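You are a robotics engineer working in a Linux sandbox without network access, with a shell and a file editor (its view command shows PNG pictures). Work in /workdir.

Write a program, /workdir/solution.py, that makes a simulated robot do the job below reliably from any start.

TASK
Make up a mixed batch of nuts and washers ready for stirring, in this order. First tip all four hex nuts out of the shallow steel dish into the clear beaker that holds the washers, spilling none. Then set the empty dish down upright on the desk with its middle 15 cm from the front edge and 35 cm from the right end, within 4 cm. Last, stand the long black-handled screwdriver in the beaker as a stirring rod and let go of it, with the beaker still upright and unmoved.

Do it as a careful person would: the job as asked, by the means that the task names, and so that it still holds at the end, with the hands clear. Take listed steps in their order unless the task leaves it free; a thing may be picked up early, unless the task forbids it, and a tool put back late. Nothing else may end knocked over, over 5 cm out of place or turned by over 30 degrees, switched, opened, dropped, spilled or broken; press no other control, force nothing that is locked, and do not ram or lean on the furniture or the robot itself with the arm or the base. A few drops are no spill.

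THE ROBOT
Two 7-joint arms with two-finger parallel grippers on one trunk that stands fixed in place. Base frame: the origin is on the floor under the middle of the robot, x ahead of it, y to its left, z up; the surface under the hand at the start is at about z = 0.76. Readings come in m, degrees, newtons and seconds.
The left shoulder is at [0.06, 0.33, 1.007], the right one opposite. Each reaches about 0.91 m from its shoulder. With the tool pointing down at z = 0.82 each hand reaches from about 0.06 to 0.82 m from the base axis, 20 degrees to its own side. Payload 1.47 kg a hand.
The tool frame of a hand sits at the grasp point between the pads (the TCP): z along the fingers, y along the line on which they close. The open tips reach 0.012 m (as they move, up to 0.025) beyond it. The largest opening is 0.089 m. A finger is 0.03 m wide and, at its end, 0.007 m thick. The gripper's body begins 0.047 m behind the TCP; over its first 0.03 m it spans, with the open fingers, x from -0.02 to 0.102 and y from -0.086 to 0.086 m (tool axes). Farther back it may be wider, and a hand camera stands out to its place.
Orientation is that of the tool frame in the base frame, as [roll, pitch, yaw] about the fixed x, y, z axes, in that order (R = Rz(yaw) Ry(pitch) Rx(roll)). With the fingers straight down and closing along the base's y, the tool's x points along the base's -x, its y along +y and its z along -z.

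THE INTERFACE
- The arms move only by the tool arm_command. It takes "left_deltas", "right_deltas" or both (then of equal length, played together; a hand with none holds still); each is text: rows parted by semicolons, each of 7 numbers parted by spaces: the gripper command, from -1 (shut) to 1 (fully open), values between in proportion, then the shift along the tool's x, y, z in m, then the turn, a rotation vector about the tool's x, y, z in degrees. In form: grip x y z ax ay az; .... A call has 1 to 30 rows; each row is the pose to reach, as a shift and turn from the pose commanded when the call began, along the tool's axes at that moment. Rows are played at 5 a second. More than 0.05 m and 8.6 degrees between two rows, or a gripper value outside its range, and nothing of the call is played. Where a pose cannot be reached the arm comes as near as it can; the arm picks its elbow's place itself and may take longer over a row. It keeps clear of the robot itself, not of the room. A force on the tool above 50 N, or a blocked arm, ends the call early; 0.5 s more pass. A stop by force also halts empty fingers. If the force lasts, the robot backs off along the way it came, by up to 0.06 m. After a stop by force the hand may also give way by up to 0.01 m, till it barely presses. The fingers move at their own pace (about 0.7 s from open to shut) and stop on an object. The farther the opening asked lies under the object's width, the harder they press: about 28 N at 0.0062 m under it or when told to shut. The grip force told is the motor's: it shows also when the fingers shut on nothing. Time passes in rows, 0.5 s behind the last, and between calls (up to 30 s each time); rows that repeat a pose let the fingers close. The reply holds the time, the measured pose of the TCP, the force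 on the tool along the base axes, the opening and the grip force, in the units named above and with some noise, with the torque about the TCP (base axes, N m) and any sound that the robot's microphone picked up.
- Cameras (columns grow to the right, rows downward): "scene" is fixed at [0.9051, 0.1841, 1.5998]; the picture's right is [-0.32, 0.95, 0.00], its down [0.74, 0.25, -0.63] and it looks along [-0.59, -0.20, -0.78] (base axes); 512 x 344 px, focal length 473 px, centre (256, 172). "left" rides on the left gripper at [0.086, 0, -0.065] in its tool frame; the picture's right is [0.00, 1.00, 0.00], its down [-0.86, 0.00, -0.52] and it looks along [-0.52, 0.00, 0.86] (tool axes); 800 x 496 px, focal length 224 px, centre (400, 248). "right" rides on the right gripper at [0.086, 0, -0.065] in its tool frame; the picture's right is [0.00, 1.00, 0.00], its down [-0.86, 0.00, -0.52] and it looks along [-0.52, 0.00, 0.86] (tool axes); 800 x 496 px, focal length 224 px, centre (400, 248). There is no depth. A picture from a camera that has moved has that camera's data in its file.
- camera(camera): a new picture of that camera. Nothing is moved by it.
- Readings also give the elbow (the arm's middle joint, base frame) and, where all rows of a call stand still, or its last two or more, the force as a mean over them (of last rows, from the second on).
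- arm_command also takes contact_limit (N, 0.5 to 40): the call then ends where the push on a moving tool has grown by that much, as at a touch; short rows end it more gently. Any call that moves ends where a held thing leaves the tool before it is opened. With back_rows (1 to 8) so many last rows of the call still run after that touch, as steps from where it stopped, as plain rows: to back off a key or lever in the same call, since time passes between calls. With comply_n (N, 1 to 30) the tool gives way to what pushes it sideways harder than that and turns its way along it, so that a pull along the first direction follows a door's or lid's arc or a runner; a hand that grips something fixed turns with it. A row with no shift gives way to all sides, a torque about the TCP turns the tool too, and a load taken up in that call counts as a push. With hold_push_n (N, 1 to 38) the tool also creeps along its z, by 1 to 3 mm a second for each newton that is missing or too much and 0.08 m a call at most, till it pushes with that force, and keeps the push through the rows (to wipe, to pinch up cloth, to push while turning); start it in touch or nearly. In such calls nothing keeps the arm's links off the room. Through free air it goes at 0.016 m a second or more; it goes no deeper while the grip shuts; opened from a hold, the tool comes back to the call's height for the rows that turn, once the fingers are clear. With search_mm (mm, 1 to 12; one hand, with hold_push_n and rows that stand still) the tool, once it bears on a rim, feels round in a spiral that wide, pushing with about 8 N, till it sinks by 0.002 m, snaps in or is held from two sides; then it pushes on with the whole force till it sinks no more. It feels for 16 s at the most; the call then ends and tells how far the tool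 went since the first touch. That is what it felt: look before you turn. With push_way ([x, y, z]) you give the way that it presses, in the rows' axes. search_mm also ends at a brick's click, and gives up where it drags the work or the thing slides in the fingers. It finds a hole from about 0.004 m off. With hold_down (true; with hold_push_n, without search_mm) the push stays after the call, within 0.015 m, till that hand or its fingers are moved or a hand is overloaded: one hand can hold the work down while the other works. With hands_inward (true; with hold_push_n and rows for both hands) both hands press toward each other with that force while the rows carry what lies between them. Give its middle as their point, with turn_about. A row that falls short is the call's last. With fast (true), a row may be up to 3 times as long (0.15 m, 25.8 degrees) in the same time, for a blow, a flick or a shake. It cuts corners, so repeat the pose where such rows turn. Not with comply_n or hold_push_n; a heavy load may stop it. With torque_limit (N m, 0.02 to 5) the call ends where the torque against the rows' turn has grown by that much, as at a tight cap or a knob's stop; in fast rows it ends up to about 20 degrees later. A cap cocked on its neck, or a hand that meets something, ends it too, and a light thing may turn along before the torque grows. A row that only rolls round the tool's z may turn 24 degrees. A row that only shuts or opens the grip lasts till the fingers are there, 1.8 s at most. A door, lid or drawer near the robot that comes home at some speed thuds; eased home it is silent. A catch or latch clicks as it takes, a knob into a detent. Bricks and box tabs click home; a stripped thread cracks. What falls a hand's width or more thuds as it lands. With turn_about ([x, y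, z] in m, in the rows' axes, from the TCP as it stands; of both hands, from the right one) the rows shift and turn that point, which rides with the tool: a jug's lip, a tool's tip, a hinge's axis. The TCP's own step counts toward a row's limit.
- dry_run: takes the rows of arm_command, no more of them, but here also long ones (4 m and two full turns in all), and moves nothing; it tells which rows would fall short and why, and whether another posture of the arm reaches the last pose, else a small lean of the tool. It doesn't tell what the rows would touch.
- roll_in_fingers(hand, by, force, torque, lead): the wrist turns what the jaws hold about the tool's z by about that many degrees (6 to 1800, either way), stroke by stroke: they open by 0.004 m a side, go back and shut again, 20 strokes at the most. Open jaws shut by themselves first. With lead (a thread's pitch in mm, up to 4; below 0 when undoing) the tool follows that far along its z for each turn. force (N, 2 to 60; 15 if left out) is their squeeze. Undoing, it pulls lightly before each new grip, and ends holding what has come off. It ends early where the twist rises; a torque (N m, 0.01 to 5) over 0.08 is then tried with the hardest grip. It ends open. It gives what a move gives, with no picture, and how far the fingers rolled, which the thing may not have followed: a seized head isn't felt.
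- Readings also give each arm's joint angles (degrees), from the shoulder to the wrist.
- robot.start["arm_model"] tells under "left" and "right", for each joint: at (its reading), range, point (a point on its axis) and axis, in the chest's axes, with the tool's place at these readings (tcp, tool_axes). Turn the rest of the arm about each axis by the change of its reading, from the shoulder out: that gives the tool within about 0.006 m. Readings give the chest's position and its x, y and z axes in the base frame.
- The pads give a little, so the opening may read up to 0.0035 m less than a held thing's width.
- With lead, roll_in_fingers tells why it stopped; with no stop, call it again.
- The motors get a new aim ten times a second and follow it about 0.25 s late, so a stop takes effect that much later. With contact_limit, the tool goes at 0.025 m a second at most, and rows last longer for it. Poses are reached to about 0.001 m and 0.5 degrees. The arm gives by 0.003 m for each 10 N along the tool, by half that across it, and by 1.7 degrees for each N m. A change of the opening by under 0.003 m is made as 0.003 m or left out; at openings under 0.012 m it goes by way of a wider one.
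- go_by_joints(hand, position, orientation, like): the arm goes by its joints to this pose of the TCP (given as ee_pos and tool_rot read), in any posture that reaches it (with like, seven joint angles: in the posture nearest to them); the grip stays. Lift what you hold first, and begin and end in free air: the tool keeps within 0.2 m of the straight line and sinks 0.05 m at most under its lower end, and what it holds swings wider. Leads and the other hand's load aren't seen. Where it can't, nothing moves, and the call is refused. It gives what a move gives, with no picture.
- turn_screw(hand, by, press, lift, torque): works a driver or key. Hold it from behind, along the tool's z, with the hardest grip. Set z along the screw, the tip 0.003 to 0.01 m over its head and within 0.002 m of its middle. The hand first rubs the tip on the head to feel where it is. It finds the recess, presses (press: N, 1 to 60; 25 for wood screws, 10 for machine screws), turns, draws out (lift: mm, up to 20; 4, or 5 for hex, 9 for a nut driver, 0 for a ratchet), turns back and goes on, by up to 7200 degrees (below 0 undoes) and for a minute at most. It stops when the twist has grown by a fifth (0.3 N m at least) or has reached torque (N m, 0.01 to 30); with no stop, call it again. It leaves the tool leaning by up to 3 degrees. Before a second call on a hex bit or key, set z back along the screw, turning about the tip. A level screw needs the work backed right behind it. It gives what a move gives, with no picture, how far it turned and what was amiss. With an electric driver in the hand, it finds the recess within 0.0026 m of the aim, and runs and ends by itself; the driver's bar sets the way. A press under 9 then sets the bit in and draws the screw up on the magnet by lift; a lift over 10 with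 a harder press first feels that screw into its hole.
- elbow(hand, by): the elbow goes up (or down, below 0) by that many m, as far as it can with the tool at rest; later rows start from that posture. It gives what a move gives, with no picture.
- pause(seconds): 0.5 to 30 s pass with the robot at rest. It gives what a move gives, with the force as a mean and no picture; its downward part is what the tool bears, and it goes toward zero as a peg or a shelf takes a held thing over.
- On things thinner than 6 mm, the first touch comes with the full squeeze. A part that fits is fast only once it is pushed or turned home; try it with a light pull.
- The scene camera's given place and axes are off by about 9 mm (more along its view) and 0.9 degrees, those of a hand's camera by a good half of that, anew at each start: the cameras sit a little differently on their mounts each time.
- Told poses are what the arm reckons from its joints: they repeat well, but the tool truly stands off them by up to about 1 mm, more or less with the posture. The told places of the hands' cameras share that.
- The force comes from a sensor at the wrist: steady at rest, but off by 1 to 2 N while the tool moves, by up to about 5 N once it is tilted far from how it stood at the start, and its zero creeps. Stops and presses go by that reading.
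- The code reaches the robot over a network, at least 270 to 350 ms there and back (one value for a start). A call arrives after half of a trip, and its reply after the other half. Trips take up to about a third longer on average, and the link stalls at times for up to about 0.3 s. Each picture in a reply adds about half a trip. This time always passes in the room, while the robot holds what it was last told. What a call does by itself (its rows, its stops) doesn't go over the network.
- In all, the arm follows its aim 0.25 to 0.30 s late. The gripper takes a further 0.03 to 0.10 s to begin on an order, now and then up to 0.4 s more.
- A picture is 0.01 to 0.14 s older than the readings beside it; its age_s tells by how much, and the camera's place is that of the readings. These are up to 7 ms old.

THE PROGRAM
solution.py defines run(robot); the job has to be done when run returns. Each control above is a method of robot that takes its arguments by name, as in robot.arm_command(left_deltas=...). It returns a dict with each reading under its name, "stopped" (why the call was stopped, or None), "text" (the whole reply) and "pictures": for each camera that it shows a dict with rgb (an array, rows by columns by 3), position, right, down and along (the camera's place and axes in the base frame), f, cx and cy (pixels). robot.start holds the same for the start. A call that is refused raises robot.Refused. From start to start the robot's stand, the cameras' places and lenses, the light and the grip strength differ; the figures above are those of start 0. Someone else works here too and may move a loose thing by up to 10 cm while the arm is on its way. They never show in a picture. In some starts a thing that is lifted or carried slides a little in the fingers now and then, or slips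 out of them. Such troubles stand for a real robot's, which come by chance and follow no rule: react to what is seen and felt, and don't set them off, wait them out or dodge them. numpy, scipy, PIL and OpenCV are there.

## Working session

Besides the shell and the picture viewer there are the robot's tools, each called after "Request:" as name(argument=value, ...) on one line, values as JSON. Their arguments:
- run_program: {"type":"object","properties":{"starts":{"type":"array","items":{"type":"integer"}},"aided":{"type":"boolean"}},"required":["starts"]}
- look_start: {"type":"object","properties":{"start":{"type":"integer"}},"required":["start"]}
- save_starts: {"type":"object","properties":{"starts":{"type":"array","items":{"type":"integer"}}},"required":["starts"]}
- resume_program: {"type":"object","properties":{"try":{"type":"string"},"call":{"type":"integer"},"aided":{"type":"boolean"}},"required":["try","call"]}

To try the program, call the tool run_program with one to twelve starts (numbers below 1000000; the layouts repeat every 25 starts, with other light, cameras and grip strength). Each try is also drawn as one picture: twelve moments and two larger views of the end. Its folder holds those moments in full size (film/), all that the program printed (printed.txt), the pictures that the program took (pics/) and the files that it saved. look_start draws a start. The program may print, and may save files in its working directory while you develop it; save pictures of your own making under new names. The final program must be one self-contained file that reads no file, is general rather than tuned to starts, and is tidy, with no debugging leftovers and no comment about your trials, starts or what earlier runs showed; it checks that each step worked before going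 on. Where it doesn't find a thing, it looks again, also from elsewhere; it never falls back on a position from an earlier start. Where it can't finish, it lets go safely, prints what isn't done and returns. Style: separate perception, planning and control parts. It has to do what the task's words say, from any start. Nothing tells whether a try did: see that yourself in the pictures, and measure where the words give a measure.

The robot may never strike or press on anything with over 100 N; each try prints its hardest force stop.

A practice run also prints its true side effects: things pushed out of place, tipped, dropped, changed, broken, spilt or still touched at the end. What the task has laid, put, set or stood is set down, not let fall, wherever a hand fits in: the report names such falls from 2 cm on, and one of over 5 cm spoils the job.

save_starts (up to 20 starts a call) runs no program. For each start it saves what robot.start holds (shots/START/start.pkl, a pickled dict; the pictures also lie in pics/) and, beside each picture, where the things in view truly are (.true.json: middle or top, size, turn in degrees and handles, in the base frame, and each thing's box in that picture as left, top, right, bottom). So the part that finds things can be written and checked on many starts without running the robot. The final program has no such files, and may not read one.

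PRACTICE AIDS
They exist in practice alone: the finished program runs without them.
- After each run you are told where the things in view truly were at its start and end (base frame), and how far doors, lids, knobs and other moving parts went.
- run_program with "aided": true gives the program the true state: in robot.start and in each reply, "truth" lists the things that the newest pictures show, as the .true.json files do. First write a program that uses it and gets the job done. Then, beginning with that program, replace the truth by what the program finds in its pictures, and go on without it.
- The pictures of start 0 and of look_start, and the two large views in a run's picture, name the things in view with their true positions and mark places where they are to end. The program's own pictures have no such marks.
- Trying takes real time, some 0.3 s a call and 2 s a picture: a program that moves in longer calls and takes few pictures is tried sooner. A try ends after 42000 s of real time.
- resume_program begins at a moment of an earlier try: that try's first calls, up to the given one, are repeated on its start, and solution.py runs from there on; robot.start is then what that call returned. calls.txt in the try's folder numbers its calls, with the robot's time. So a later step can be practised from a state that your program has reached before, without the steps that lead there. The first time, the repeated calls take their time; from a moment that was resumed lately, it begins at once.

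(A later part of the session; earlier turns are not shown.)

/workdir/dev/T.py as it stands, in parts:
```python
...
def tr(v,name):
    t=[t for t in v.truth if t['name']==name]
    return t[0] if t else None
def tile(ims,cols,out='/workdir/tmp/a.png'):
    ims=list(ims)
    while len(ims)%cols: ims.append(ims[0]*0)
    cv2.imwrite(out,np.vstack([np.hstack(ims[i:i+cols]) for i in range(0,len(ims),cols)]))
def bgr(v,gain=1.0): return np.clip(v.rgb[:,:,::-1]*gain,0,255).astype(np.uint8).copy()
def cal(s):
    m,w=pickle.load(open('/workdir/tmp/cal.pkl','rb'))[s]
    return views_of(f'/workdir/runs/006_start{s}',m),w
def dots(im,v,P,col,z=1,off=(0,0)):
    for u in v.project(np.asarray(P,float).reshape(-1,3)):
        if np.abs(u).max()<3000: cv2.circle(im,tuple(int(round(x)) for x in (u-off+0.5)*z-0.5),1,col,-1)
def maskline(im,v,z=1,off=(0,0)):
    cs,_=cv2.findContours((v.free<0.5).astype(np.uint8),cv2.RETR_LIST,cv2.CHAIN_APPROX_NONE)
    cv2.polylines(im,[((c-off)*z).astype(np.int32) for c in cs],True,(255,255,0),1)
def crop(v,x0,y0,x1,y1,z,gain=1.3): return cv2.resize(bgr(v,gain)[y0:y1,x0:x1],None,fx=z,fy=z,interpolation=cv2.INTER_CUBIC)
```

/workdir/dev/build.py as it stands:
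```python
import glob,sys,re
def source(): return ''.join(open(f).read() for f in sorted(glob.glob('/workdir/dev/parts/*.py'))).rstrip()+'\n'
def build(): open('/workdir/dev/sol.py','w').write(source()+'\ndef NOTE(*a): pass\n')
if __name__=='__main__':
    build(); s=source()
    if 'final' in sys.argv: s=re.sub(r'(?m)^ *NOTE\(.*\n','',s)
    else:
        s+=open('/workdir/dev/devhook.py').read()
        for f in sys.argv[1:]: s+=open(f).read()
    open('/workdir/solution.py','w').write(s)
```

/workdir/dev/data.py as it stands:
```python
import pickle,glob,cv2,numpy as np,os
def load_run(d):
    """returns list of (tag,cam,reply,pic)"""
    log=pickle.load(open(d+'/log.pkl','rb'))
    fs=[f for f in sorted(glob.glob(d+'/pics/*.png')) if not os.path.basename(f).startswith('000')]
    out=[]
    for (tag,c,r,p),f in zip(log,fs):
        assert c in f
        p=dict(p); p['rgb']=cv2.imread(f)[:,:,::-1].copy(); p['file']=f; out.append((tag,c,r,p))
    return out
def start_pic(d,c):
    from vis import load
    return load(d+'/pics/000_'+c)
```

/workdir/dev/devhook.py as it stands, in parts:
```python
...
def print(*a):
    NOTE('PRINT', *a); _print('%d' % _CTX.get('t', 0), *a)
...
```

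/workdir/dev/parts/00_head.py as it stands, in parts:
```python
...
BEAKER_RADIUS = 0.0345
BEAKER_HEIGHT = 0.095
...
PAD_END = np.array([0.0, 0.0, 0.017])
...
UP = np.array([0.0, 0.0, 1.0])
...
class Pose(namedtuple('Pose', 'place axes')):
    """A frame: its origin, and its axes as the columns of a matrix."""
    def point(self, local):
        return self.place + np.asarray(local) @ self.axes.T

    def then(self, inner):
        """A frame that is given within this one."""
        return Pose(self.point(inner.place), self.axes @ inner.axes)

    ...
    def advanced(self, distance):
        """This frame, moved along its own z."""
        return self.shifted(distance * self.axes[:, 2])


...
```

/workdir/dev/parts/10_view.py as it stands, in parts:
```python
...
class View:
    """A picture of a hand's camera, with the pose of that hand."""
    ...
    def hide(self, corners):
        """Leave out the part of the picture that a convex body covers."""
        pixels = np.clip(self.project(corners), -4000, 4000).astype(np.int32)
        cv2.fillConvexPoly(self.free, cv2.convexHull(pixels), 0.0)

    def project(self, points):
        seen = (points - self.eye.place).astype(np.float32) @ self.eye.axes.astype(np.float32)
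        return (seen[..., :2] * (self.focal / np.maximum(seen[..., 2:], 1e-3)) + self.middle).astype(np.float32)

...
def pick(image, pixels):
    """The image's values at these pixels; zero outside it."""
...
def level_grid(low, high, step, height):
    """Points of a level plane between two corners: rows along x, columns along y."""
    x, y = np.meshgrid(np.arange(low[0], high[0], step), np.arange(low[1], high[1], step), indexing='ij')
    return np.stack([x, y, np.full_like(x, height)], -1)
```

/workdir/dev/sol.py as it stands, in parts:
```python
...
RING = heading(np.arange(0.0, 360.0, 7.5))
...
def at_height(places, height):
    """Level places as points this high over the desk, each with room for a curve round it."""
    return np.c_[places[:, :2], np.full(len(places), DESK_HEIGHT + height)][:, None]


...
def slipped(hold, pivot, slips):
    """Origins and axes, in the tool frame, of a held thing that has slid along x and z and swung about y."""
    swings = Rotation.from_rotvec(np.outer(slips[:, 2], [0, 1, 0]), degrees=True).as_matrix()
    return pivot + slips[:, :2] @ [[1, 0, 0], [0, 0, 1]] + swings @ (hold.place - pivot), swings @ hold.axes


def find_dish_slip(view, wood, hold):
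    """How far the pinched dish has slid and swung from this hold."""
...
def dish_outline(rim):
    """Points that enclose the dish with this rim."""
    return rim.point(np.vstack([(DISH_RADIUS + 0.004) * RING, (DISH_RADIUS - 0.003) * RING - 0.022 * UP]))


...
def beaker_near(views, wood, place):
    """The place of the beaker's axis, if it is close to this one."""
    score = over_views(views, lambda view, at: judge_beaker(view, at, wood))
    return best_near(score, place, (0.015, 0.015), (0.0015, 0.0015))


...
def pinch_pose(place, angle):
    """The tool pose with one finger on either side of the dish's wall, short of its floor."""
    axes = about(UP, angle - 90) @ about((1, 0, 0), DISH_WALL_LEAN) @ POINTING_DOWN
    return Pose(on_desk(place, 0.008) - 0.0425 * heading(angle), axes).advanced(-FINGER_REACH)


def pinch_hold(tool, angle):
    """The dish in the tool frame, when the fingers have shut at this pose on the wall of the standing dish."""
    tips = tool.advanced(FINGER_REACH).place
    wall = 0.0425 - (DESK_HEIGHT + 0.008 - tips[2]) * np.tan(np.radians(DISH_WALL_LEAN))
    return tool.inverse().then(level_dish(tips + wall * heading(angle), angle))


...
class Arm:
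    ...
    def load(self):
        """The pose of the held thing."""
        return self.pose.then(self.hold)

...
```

Request:
run_program(starts=[9,14,19,20], aided=true)

```text
start 9: the program ran to its end; ended at 407 s after 220 calls; force stops 0; side effects: none; picture: runs/008_start9/film.png
truly, at the start (base frame, m): fuse dish middle [0.59, -0.18, 0.77], turned -90.0 degrees; lab beaker middle [0.57, -0.018, 0.807], turned -90.0 degrees; nut middle [0.577, -0.167, 0.768], turned -90.0 degrees; nut middle [0.577, -0.193, 0.768], turned -90.0 degrees; nut middle [0.603, -0.167, 0.768], turned -90.0 degrees; nut middle [0.603, -0.193, 0.768], turned -90.0 degrees; desk front top [0.5, 0.2, 0.76], turned -90.0 degrees; flat screwdriver middle [0.522, 0.12, 0.769], turned -71.0 degrees
truly, at the end (base frame, m): fuse dish middle [0.555, -0.159, 0.77], turned -66.0 degrees; lab beaker middle [0.57, -0.018, 0.807], turned -90.0 degrees; nut middle [0.572, -0.159, 0.768], turned -65.0 degrees; nut middle [0.577, -0.182, 0.768], turned -23.0 degrees; nut middle [0.586, -0.151, 0.768], turned -65.0 degrees; nut middle [0.585, -0.167, 0.768], turned -65.0 degrees; desk front top [0.5, 0.2, 0.76], turned -90.0 degrees; flat screwdriver middle [0.522, 0.12, 0.769], turned -71.0 degrees; new sender float middle [0.74, -0.17, 0.775], turned -90.0 degrees; shop rag middle [0.708, -0.371, 0.771], its own corners [[0.735, -0.367, 0.761], [0.803, -0.424, 0.761], [0.7, -0.417, 0.771], [0.64, -0.35, 0.761]], 52% lying open; large hose clamp middle [0.825, -0.205, 0.769], turned -70.0 degrees; soldering iron power key middle [0.842, -0.031, 0.809], slid to -0.0 (shut 0.0, open 0.001); soldering iron middle [0.871, -0.03, 0.8], turned 0.0 degrees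; solder dispenser middle [0.87, -0.111, 0.768], turned -10.0 degrees; test probe middle [0.664, 0.462, 0.768], turned 108.0 degrees; tester switch middle [0.742, 0.269, 0.814], turned to -10.0 degrees (shut -10.0, open 10.0)
truly, parts that move: tester switch turns from -10 (shut) to 10 (open) degrees: -10 at the start, -10 to -10 on the way, -10 at the end; keyboard tray slides from 0 (shut) to 280 (open) mm: 0 at the start, 0 to 0 on the way, 0 at the end; monitor power key slides from 0 (shut) to 1 (open) mm: -0 at the start, -0 to -0 on the way, -0 at the end; fuel gauge needle turns from 0 (shut) to 100 (open) degrees: -0 at the start, -0 to -0 on the way, -0 at the end; soldering iron power key slides from 0 (shut) to 1 (open) mm: -0 at the start, -0 to -0 on the way, -0 at the end
77 Setback: the beaker is not under the dish.
131 Setback: the beaker is not under the dish.
186 Setback: the beaker is not under the dish.
243 Setback: the beaker is not under the dish.
297 Setback: the beaker is not under the dish.
352 Setback: the beaker is not under the dish.
407 Setback: the beaker is not under the dish.
407 Giving up: too many setbacks. Not done: tip the nuts into the beaker; set the dish down at its place; stand the screwdriver in the beaker.

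start 14: the program ran to its end; ended at 162 s after 83 calls; force stops 0; side effects: none; picture: runs/008_start14/film.png
truly, at the start (base frame, m): fuse dish middle [0.59, -0.08, 0.77], turned -90.0 degrees; lab beaker middle [0.57, 0.082, 0.807], turned -90.0 degrees; nut middle [0.577, -0.067, 0.768], turned -90.0 degrees; nut middle [0.577, -0.093, 0.768], turned -90.0 degrees; nut middle [0.603, -0.067, 0.768], turned -90.0 degrees; nut middle [0.603, -0.093, 0.768], turned -90.0 degrees; desk front top [0.5, 0.3, 0.76], turned -90.0 degrees; flat screwdriver middle [0.522, 0.22, 0.769], turned -71.0 degrees
truly, at the end (base frame, m): fuse dish middle [0.518, -0.152, 0.77], turned -125.0 degrees; lab beaker middle [0.57, 0.082, 0.807], turned -90.0 degrees; nut middle [0.558, 0.092, 0.771], turned -122.0 degrees; nut middle [0.564, 0.069, 0.771], turned -174.0 degrees; nut middle [0.584, 0.061, 0.772], turned -137.0 degrees; nut middle [0.584, 0.087, 0.771], turned 94.0 degrees; desk front top [0.5, 0.3, 0.76], turned -90.0 degrees; flat screwdriver middle [0.587, 0.087, 0.85], turned -53.0 degrees; fuse holder cap middle [0.742, 0.328, 0.821], turned -90.0 degrees; tester switch middle [0.742, 0.369, 0.814], turned to -10.0 degrees (shut -10.0, open 10.0); shop rag middle [0.708, -0.271, 0.771], its own corners [[0.735, -0.267, 0.761], [0.803, -0.324, 0.761], [0.7, -0.317, 0.771], [0.64, -0.25, 0.761]], 52% lying open
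truly, parts that move: tester switch turns from -10 (shut) to 10 (open) degrees: -10 at the start, -10 to -10 on the way, -10 at the end; soldering iron power key slides from 0 (shut) to 1 (open) mm: -0 at the start, -0 to -0 on the way, -0 at the end

start 19: the program ran to its end; ended at 159 s after 83 calls; force stops 0; side effects: none; picture: runs/008_start19/film.png
truly, at the start (base frame, m): fuse dish middle [0.59, -0.13, 0.77], turned -90.0 degrees; lab beaker middle [0.57, 0.032, 0.807], turned -90.0 degrees; nut middle [0.577, -0.117, 0.768], turned -90.0 degrees; nut middle [0.577, -0.143, 0.768], turned -90.0 degrees; nut middle [0.603, -0.117, 0.768], turned -90.0 degrees; nut middle [0.603, -0.143, 0.768], turned -90.0 degrees; desk front top [0.5, 0.25, 0.76], turned -90.0 degrees; flat screwdriver middle [0.522, 0.17, 0.769], turned -71.0 degrees
truly, at the end (base frame, m): fuse dish middle [0.516, -0.207, 0.77], turned -126.0 degrees; lab beaker middle [0.57, 0.032, 0.807], turned -90.0 degrees; nut middle [0.549, 0.034, 0.769], turned -160.0 degrees; nut middle [0.564, 0.049, 0.774], turned -32.0 degrees; nut middle [0.582, 0.008, 0.772], turned 29.0 degrees; nut middle [0.568, 0.026, 0.771], turned -11.0 degrees; desk front top [0.5, 0.25, 0.76], turned -90.0 degrees; flat screwdriver middle [0.588, 0.034, 0.85], turned -61.0 degrees; tester switch middle [0.742, 0.319, 0.814], turned to -10.0 degrees (shut -10.0, open 10.0); fuse holder cap middle [0.742, 0.278, 0.821], turned -90.0 degrees; shop rag middle [0.708, -0.321, 0.771], its own corners [[0.735, -0.317, 0.761], [0.803, -0.374, 0.761], [0.7, -0.367, 0.771], [0.64, -0.3, 0.761]], 52% lying open; test probe middle [0.664, 0.512, 0.768], turned 108.0 degrees
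truly, parts that move: tester switch turns from -10 (shut) to 10 (open) degrees: -10 at the start, -10 to -10 on the way, -10 at the end; monitor power key slides from 0 (shut) to 1 (open) mm: -0 at the start, -0 to -0 on the way, -0 at the end; fuel gauge needle turns from 0 (shut) to 100 (open) degrees: -0 at the start, -0 to -0 on the way, -0 at the end; soldering iron power key slides from 0 (shut) to 1 (open) mm: -0 at the start, -0 to -0 on the way, -0 at the end

start 20: the program ran to its end; ended at 214 s after 113 calls; force stops 0; side effects: none; picture: runs/008_start20/film.png
truly, at the start (base frame, m): fuse dish middle [0.59, -0.08, 0.77], turned -90.0 degrees; lab beaker middle [0.57, 0.082, 0.807], turned -90.0 degrees; nut middle [0.577, -0.067, 0.768], turned -90.0 degrees; nut middle [0.577, -0.093, 0.768], turned -90.0 degrees; nut middle [0.603, -0.067, 0.768], turned -90.0 degrees; nut middle [0.603, -0.093, 0.768], turned -90.0 degrees; desk front top [0.5, 0.3, 0.76], turned -90.0 degrees; flat screwdriver middle [0.522, 0.22, 0.769], turned -71.0 degrees
truly, at the end (base frame, m): fuse dish middle [0.518, -0.156, 0.77], turned -126.0 degrees; lab beaker middle [0.57, 0.082, 0.807], turned -90.0 degrees; nut middle [0.563, 0.073, 0.77], turned -133.0 degrees; nut middle [0.582, 0.064, 0.772], turned 0.0 degrees; nut middle [0.59, 0.085, 0.771], turned 138.0 degrees; nut middle [0.545, 0.074, 0.775], turned 109.0 degrees; desk front top [0.5, 0.3, 0.76], turned -90.0 degrees; flat screwdriver middle [0.59, 0.088, 0.856], turned -62.0 degrees; fuse holder cap middle [0.742, 0.328, 0.821], turned -90.0 degrees; tester switch middle [0.742, 0.369, 0.814], turned to -10.0 degrees (shut -10.0, open 10.0); shop rag middle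 [0.708, -0.271, 0.771], its own corners [[0.735, -0.267, 0.761], [0.803, -0.324, 0.761], [0.7, -0.317, 0.771], [0.64, -0.25, 0.761]], 52% lying open
truly, parts that move: tester switch turns from -10 (shut) to 10 (open) degrees: -10 at the start, -10 to -10 on the way, -10 at the end; fuel gauge needle turns from 0 (shut) to 100 (open) degrees: -0 at the start, -0 to -0 on the way, -0 at the end; soldering iron power key slides from 0 (shut) to 1 (open) mm: -0 at the start, -0 to -0 on the way, -0 at the end
78 Setback: the beaker is not under the dish.
```

```bash
cd /workdir && grep -h -E "confirm|pour|DRY|spot beaker" runs/008_start9/log.txt | head -14; echo; grep -h -E "confirm" runs/008_start{14,19,20}/log.txt; echo; cut -c1-150 runs/008_start14/log.txt
```

```text
 20.0 spot beaker [ 0.5676 -0.0199] 0.64
 25.3 spot beaker [ 0.5692 -0.0204] 0.74
 28.6 spot beaker [ 0.57   -0.0211] 0.75
 47.0 spot beaker [ 0.5684 -0.0214] 0.63
 47.0 pour Pour(way=-58.739563262973945, grip=-13.739563262973945)
 58.3 confirm [ 0.5671 -0.0189] 0.48
 80.0 spot beaker [ 0.5696 -0.0202] 0.75
 82.7 spot beaker [ 0.5706 -0.0205] 0.78
101.0 spot beaker [ 0.5697 -0.0214] 0.89
101.0 pour Pour(way=-58.805055222575874, grip=-13.805055222575874)
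112.3 confirm [ 0.568  -0.0186] 0.50
133.9 spot beaker [ 0.5696 -0.0198] 0.74
136.6 spot beaker [ 0.5704 -0.0214] 0.73
155.4 spot beaker [ 0.5688 -0.021 ] 0.90

 59.2 confirm [0.5709 0.0772] 0.68
 58.2 confirm [0.5721 0.0266] 0.77
 58.5 confirm [0.5729 0.0761] 0.40
113.8 confirm [0.5732 0.0773] 0.56

  2.4 look 0 left survey/attempt
  7.0 look 1 left survey/attempt
 12.4 look 2 right survey/attempt
 16.7 look 3 right survey/attempt
 20.1 spot dish [ 0.5896 -0.0799] 0.60
 20.1 spot beaker [0.5691 0.0801] 0.56
 20.1 spot screwdriver [ 0.5693  0.2364 19.25  ] 0.67
 25.2 look 4 right locate/tip_nuts
 25.2 spot beaker [0.5694 0.0783] 0.65
 28.1 look 5 right locate/pick_dish
 28.1 spot dish [ 0.59   -0.0806] 0.55
 28.1 spot beaker [0.5698 0.0783] 0.81
 32.0 look 6 right pick_dish/tip_nuts
 32.0 spot dish [ 0.5895 -0.0801] 0.66
 34.3 look 7 right pick_dish/tip_nuts
 34.3 spot dish [ 0.5898 -0.0804] 0.66
 42.4 look 8 right pick_dish/tip_nuts
 42.4 pinch 20.0000 -0.0030 0.0060 [ 0.0004 -0.0001 -1.5   ] 0.76
 44.9 look 9 right check_dish/pick_dish true in-hand [ 0.4 40.5 35.6]
 44.9 slip [-0.0003  0.0016 -1.    ] 0.76
 47.7 look 10 right check_dish/tip_nuts true in-hand [-0.1 39.  37.3]
 47.7 slip [-0.0015  0.0043 -0.75  ] 0.68
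 47.7 spot beaker [0.5704 0.078 ] 0.41
 47.7 pour Pour(way=-51.30874250384155, grip=-6.30874250384155)
 52.9 look 11 right check_dish/tip_nuts true in-hand [-0.2 39.5 36.1]
 52.9 slip [-0.0016  0.0034  0.    ] 0.74
 59.2 look 12 right tip_nuts/attempt true in-hand [ 0.3 39.8 36.4]
 59.2 confirm [0.5709 0.0772] 0.68
 78.8 look 13 right tip_nuts/attempt true in-hand [-0.1 39.8 38.1]
 78.8 slip [-0.0015  0.0043 -0.5   ] 0.76
 78.8 clutter 0.1300
 84.5 look 14 right set_dish_down/place_dish true in-hand [ 0.2 39.6 38.2]
 84.5 slip [-0.0008  0.004  -0.5   ] 0.75
 89.9 down True [ 0.5189 -0.1534  0.7777]
 95.5 look 15 right place_dish/attempt
 95.5 spot dish [ 0.5176 -0.1524] 0.67
 95.5 clutter 0.0500
 99.2 look 16 right locate/watch_beaker
 99.2 spot beaker [0.5708 0.0808] 0.64
106.6 look 17 left locate/pick_driver
106.6 spot screwdriver [ 0.5662  0.2343 16.75  ] 0.64
109.7 look 18 left pick_driver/stand_driver
109.7 spot screwdriver [ 0.5636  0.2332 16.75  ] 0.62
112.3 look 19 left pick_driver/stand_driver
112.3 spot screwdriver [ 0.5614  0.2333 17.25  ] 0.60
121.7 grip 0.0006 0.0260
121.7 look 20 left driver_slip/pick_driver true in-hand [-62.    0.2  16.1]
121.7 look 21 right driver_slip/pick_driver true in-hand [-62.    0.2  16.1]
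124.8 look 22 left driver_slip/pick_driver true in-hand [-62.3   0.7  16.4]
124.8 look 23 right driver_slip/pick_driver true in-hand [-62.3   0.7  16.4]
124.8 slip [ 0.0027 -0.0011  0.25  ] 0.32
124.8 look 24 right stand_driver/attempt true in-hand [-62.3   0.7  16.4]
124.8 spot beaker [0.569 0.079] 0.78
132.5 look 25 left driver_slip/stand_driver true in-hand [-62.4  -0.   16.8]
132.5 look 26 right driver_slip/stand_driver true in-hand [-62.5   0.9  16.5]
132.5 slip [ 0.0008 -0.0008 -0.5   ] 0.28
132.5 look 27 right stand_driver/attempt true in-hand [-62.4  -0.   16.8]
132.5 spot beaker [0.5689 0.0787] 0.61
137.6 look 28 left driver_slip/stand_driver true in-hand [-63.9  -0.4  19.5]
137.6 look 29 right driver_slip/stand_driver true in-hand [-63.9  -0.4  19.5]
137.6 slip [-0.0005  0.      3.5   ] 0.26
142.0 touch True 0.0164
151.2 look 30 left stand_driver/attempt
151.2 look 31 right stand_driver/attempt
151.2 end [0.5683 0.0781] 0.59 [-0.0286 -0.0138  0.0172  0.0075] 0.55
```

```bash
cd /workdir/dev && cat >> T.py <<'E'
import glob,os
def load2(d):
    log=pickle.load(open(d+'/log2.pkl','rb'))
    fs=[f for f in sorted(glob.glob(d+'/pics/*.png')) if not os.path.basename(f).startswith('000')]
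    class L(list):
        def view(s,i):
            e=s[i]; p=dict(e['pic']); p['rgb']=cv2.imread(fs[i])[:,:,::-1]
            v=View(p,e['hand'],Pose(*e['tool']),e['gap'],e['mount']); v.truth=e['truth'] or []; v.e=e; return v
        def idx(s,tag,hand=None): return [i for i,e in enumerate(s) if e['tag'].startswith(tag) and hand in(None,e['hand'])]
    return L(log)
def load_of(e,hand): a=e['arms'][hand]; return Pose(*a[0]).then(Pose(*a[2]))
E
cat > t_a.py <<'E'
from T import *
ims=[]
for s in (9,20):
    L=load2(f'/workdir/runs/008_start{s}'); v=L.view(L.idx('tip_nuts')[0]); v.hide(dish_outline(load_of(v.e,'right')))
    m=beaker_near([v],v.e['wood'],v.e['places']['beaker'])
    off=(300,150); im=crop(v,300,150,700,450,1.25,1.8); maskline(im,v,1.25,off); dots(im,v,at_height(m.at[None],BEAKER_HEIGHT)+BEAKER_RADIUS*RING[::2],(0,255,0),1.25,off); ims.append(im)
L=load2('/workdir/runs/008_start14')
for i in (10,22,23,25,26,28,29,30,31,16):
    v=L.view(i); im=cv2.resize(bgr(v,1.5)[20:470,100:700],(500,375),interpolation=cv2.INTER_AREA); cv2.putText(im,str(i),(3,14),0,.5,(0,255,255)); ims.append(im)
tile(ims,3)
E
python3 t_a.py
```

```text
(no output)
```

View /workdir/tmp/a.png

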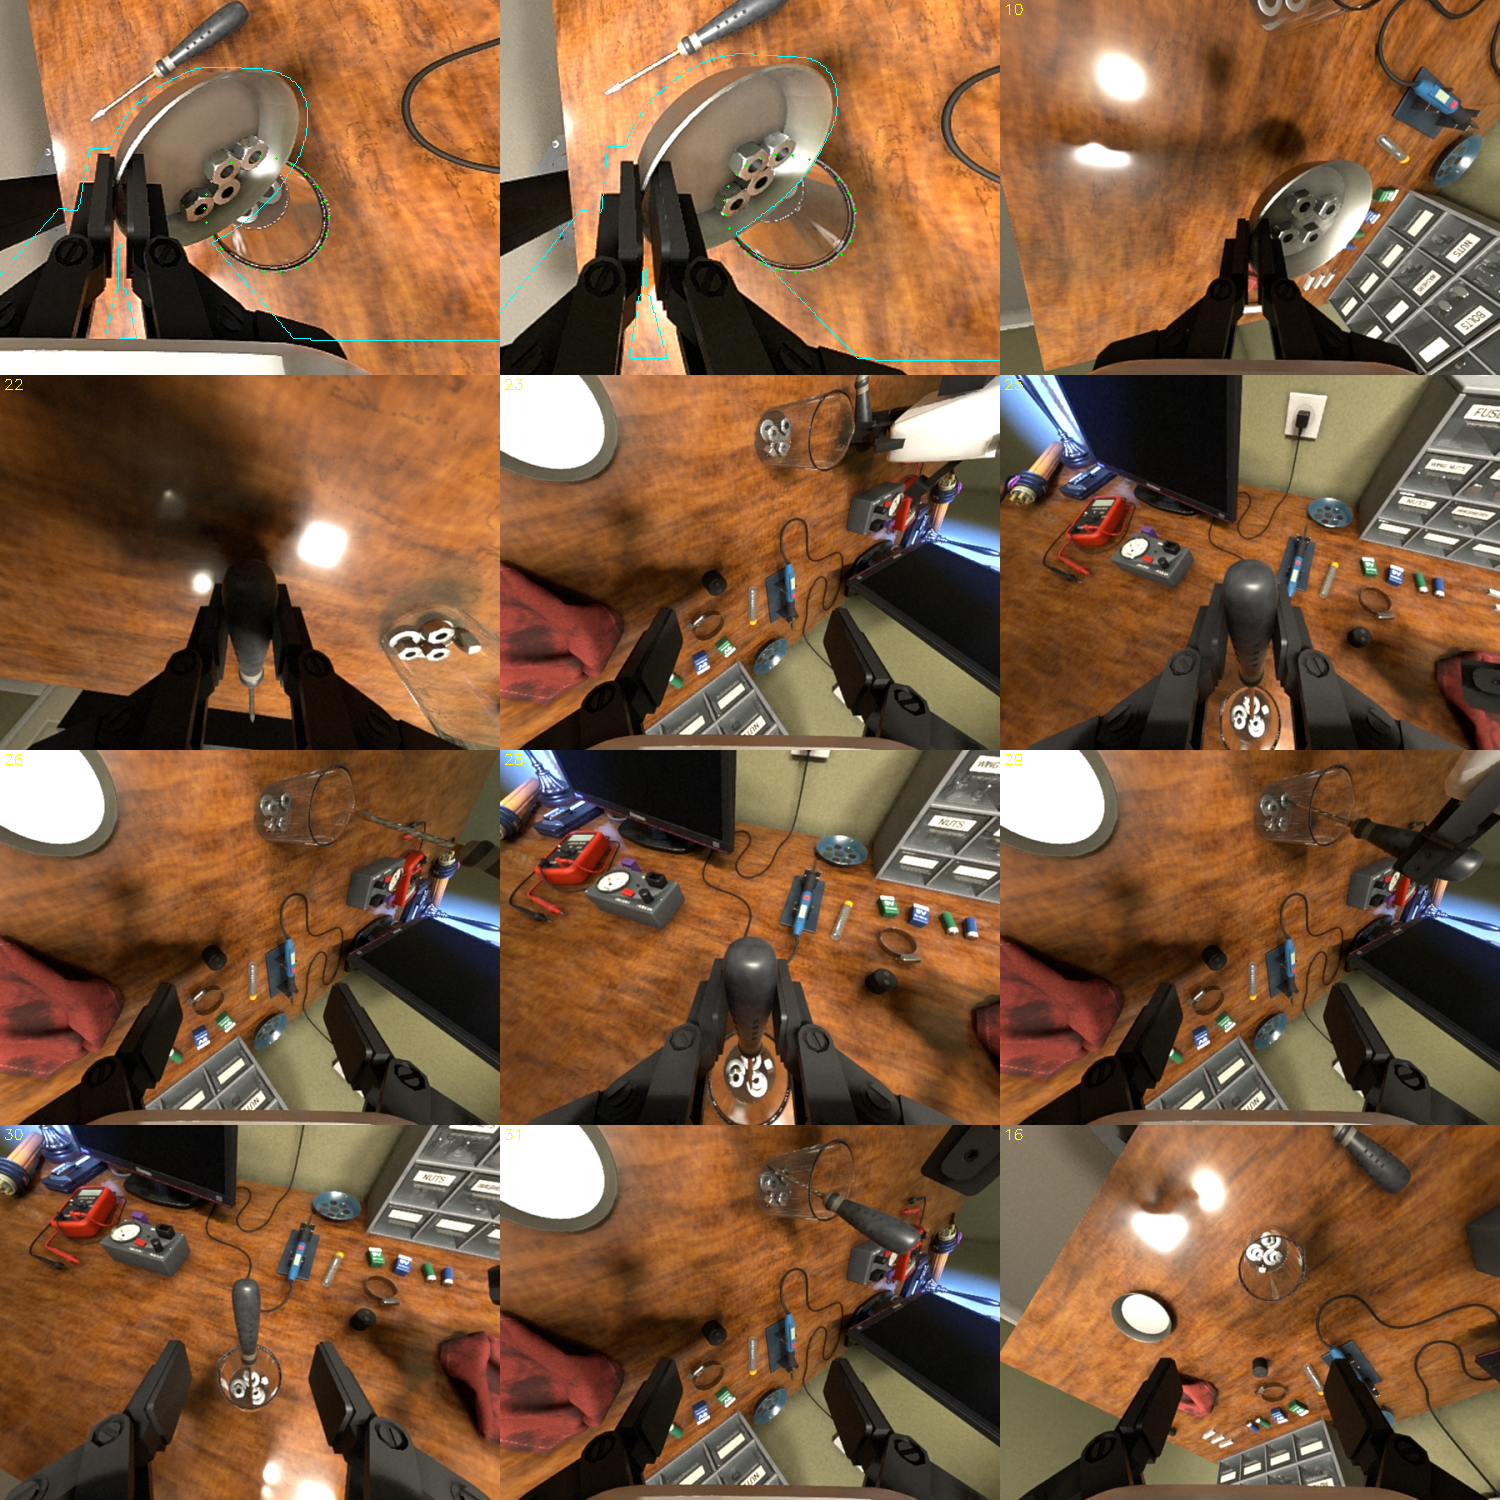

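```bash
cd /workdir/dev && cat > t_nut.py <<'E'
from T import *
def nutness(view,rim):
    grid=level_grid((-0.036,-0.036),(0.0361,0.0361),0.001,-0.011)
    px=view.project(rim.point(grid)); ok=((np.hypot(grid[...,0],grid[...,1])<0.036)&(pick(view.free,px)>0.99)).astype(np.float32)
    t=pick(view.edges,px); t=t/(t[...,2:]+0.08**2)*ok[...,None]
    t=cv2.blur(t,(15,15),borderType=cv2.BORDER_CONSTANT)
    return t[...,2]-np.hypot(t[...,0],t[...,1]),grid
from collections import defaultdict
R=defaultdict(list)
for s in range(9,21):
    V,w=cal(s)
    for k in 'R1 bk dish_high lift up back low free bk2'.split():
        if k not in V or (s==12 and k=='lift'): continue
        v=V[k]; c=np.array(tr(v,'fuse dish')['centre']); rim=Pose(c+0.0095*UP,np.eye(3))
        n,g=nutness(v,rim)
        if k in('back','low','free','bk2'): R[k+' empty max'].append(n.max())
        else:
            for t in v.truth:
                if t['name']=='nut':
                    d=np.array(t['centre'])-c; R[k+' per nut'].append(n[np.hypot(g[...,0]-d[0]*1.3,g[...,1]-d[1]*1.3)<0.005].max())
for k,r in R.items(): print(k,np.percentile(r,[0,10,50,90,100]).round(2))
E
python3 t_nut.py
```

```text
R1 per nut [0.46 0.55 0.65 0.76 0.84]
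bk per nut [0.53 0.63 0.7  0.8  0.84]
dish_high per nut [0.47 0.56 0.67 0.77 0.82]
lift per nut [0.23 0.36 0.5  0.56 0.64]
up per nut [0.09 0.33 0.49 0.56 0.65]
back empty max [0.02 0.03 0.06 0.31 0.33]
low empty max [0.04 0.04 0.07 0.32 0.33]
free empty max [0.01 0.01 0.01 0.01 0.02]
bk2 empty max [0.01 0.02 0.02 0.07 0.1 ]
```

```bash
cd /workdir/dev && python3 - <<'E'
s=open('t_nut.py').read()
s=s[:s.index('from collections')]
exec(s)
for s in range(9,21):
    V,w=cal(s); o=[]
    for k in ('back','low'):
        if k not in V: continue
        v=V[k]; hold=pinch_hold(pinch_pose(np.zeros(2),0.).advanced(.004),0.); m=find_dish_slip(v,w,hold)
        rim=v.tool.then(Pose(*(p[0] for p in slipped(hold,PAD_END,m.at[None]))))
        n,g=nutness(v,rim); i=np.unravel_index(n.argmax(),n.shape); o.append((round(float(n.max()),2),(g[i][:2]*1000).round().tolist()))
    print(s,o)
E
```

```text
9 [(0.02, [-17.0, -1.0]), (0.04, [-9.0, -28.0])]
10 [(0.05, [-13.0, -15.0]), (0.05, [-13.0, -12.0])]
11 [(0.21, [-9.0, -28.0]), (0.16, [-9.0, -28.0])]
12 []
13 [(0.05, [-6.0, -26.0]), (0.06, [-6.0, -26.0])]
14 [(0.12, [-9.0, -28.0]), (0.11, [-9.0, -28.0])]
15 [(0.2, [-13.0, -28.0]), (0.2, [-12.0, -28.0])]
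16 [(0.03, [-16.0, -4.0]), (0.03, [-15.0, 26.0])]
17 [(0.15, [-9.0, -27.0]), (0.13, [-9.0, -27.0])]
18 [(0.15, [-8.0, -28.0]), (0.16, [-8.0, -28.0])]
19 [(0.03, [-23.0, 22.0]), (0.04, [-11.0, -13.0])]
20 [(0.05, [-4.0, -26.0]), (0.05, [-4.0, -26.0])]
```

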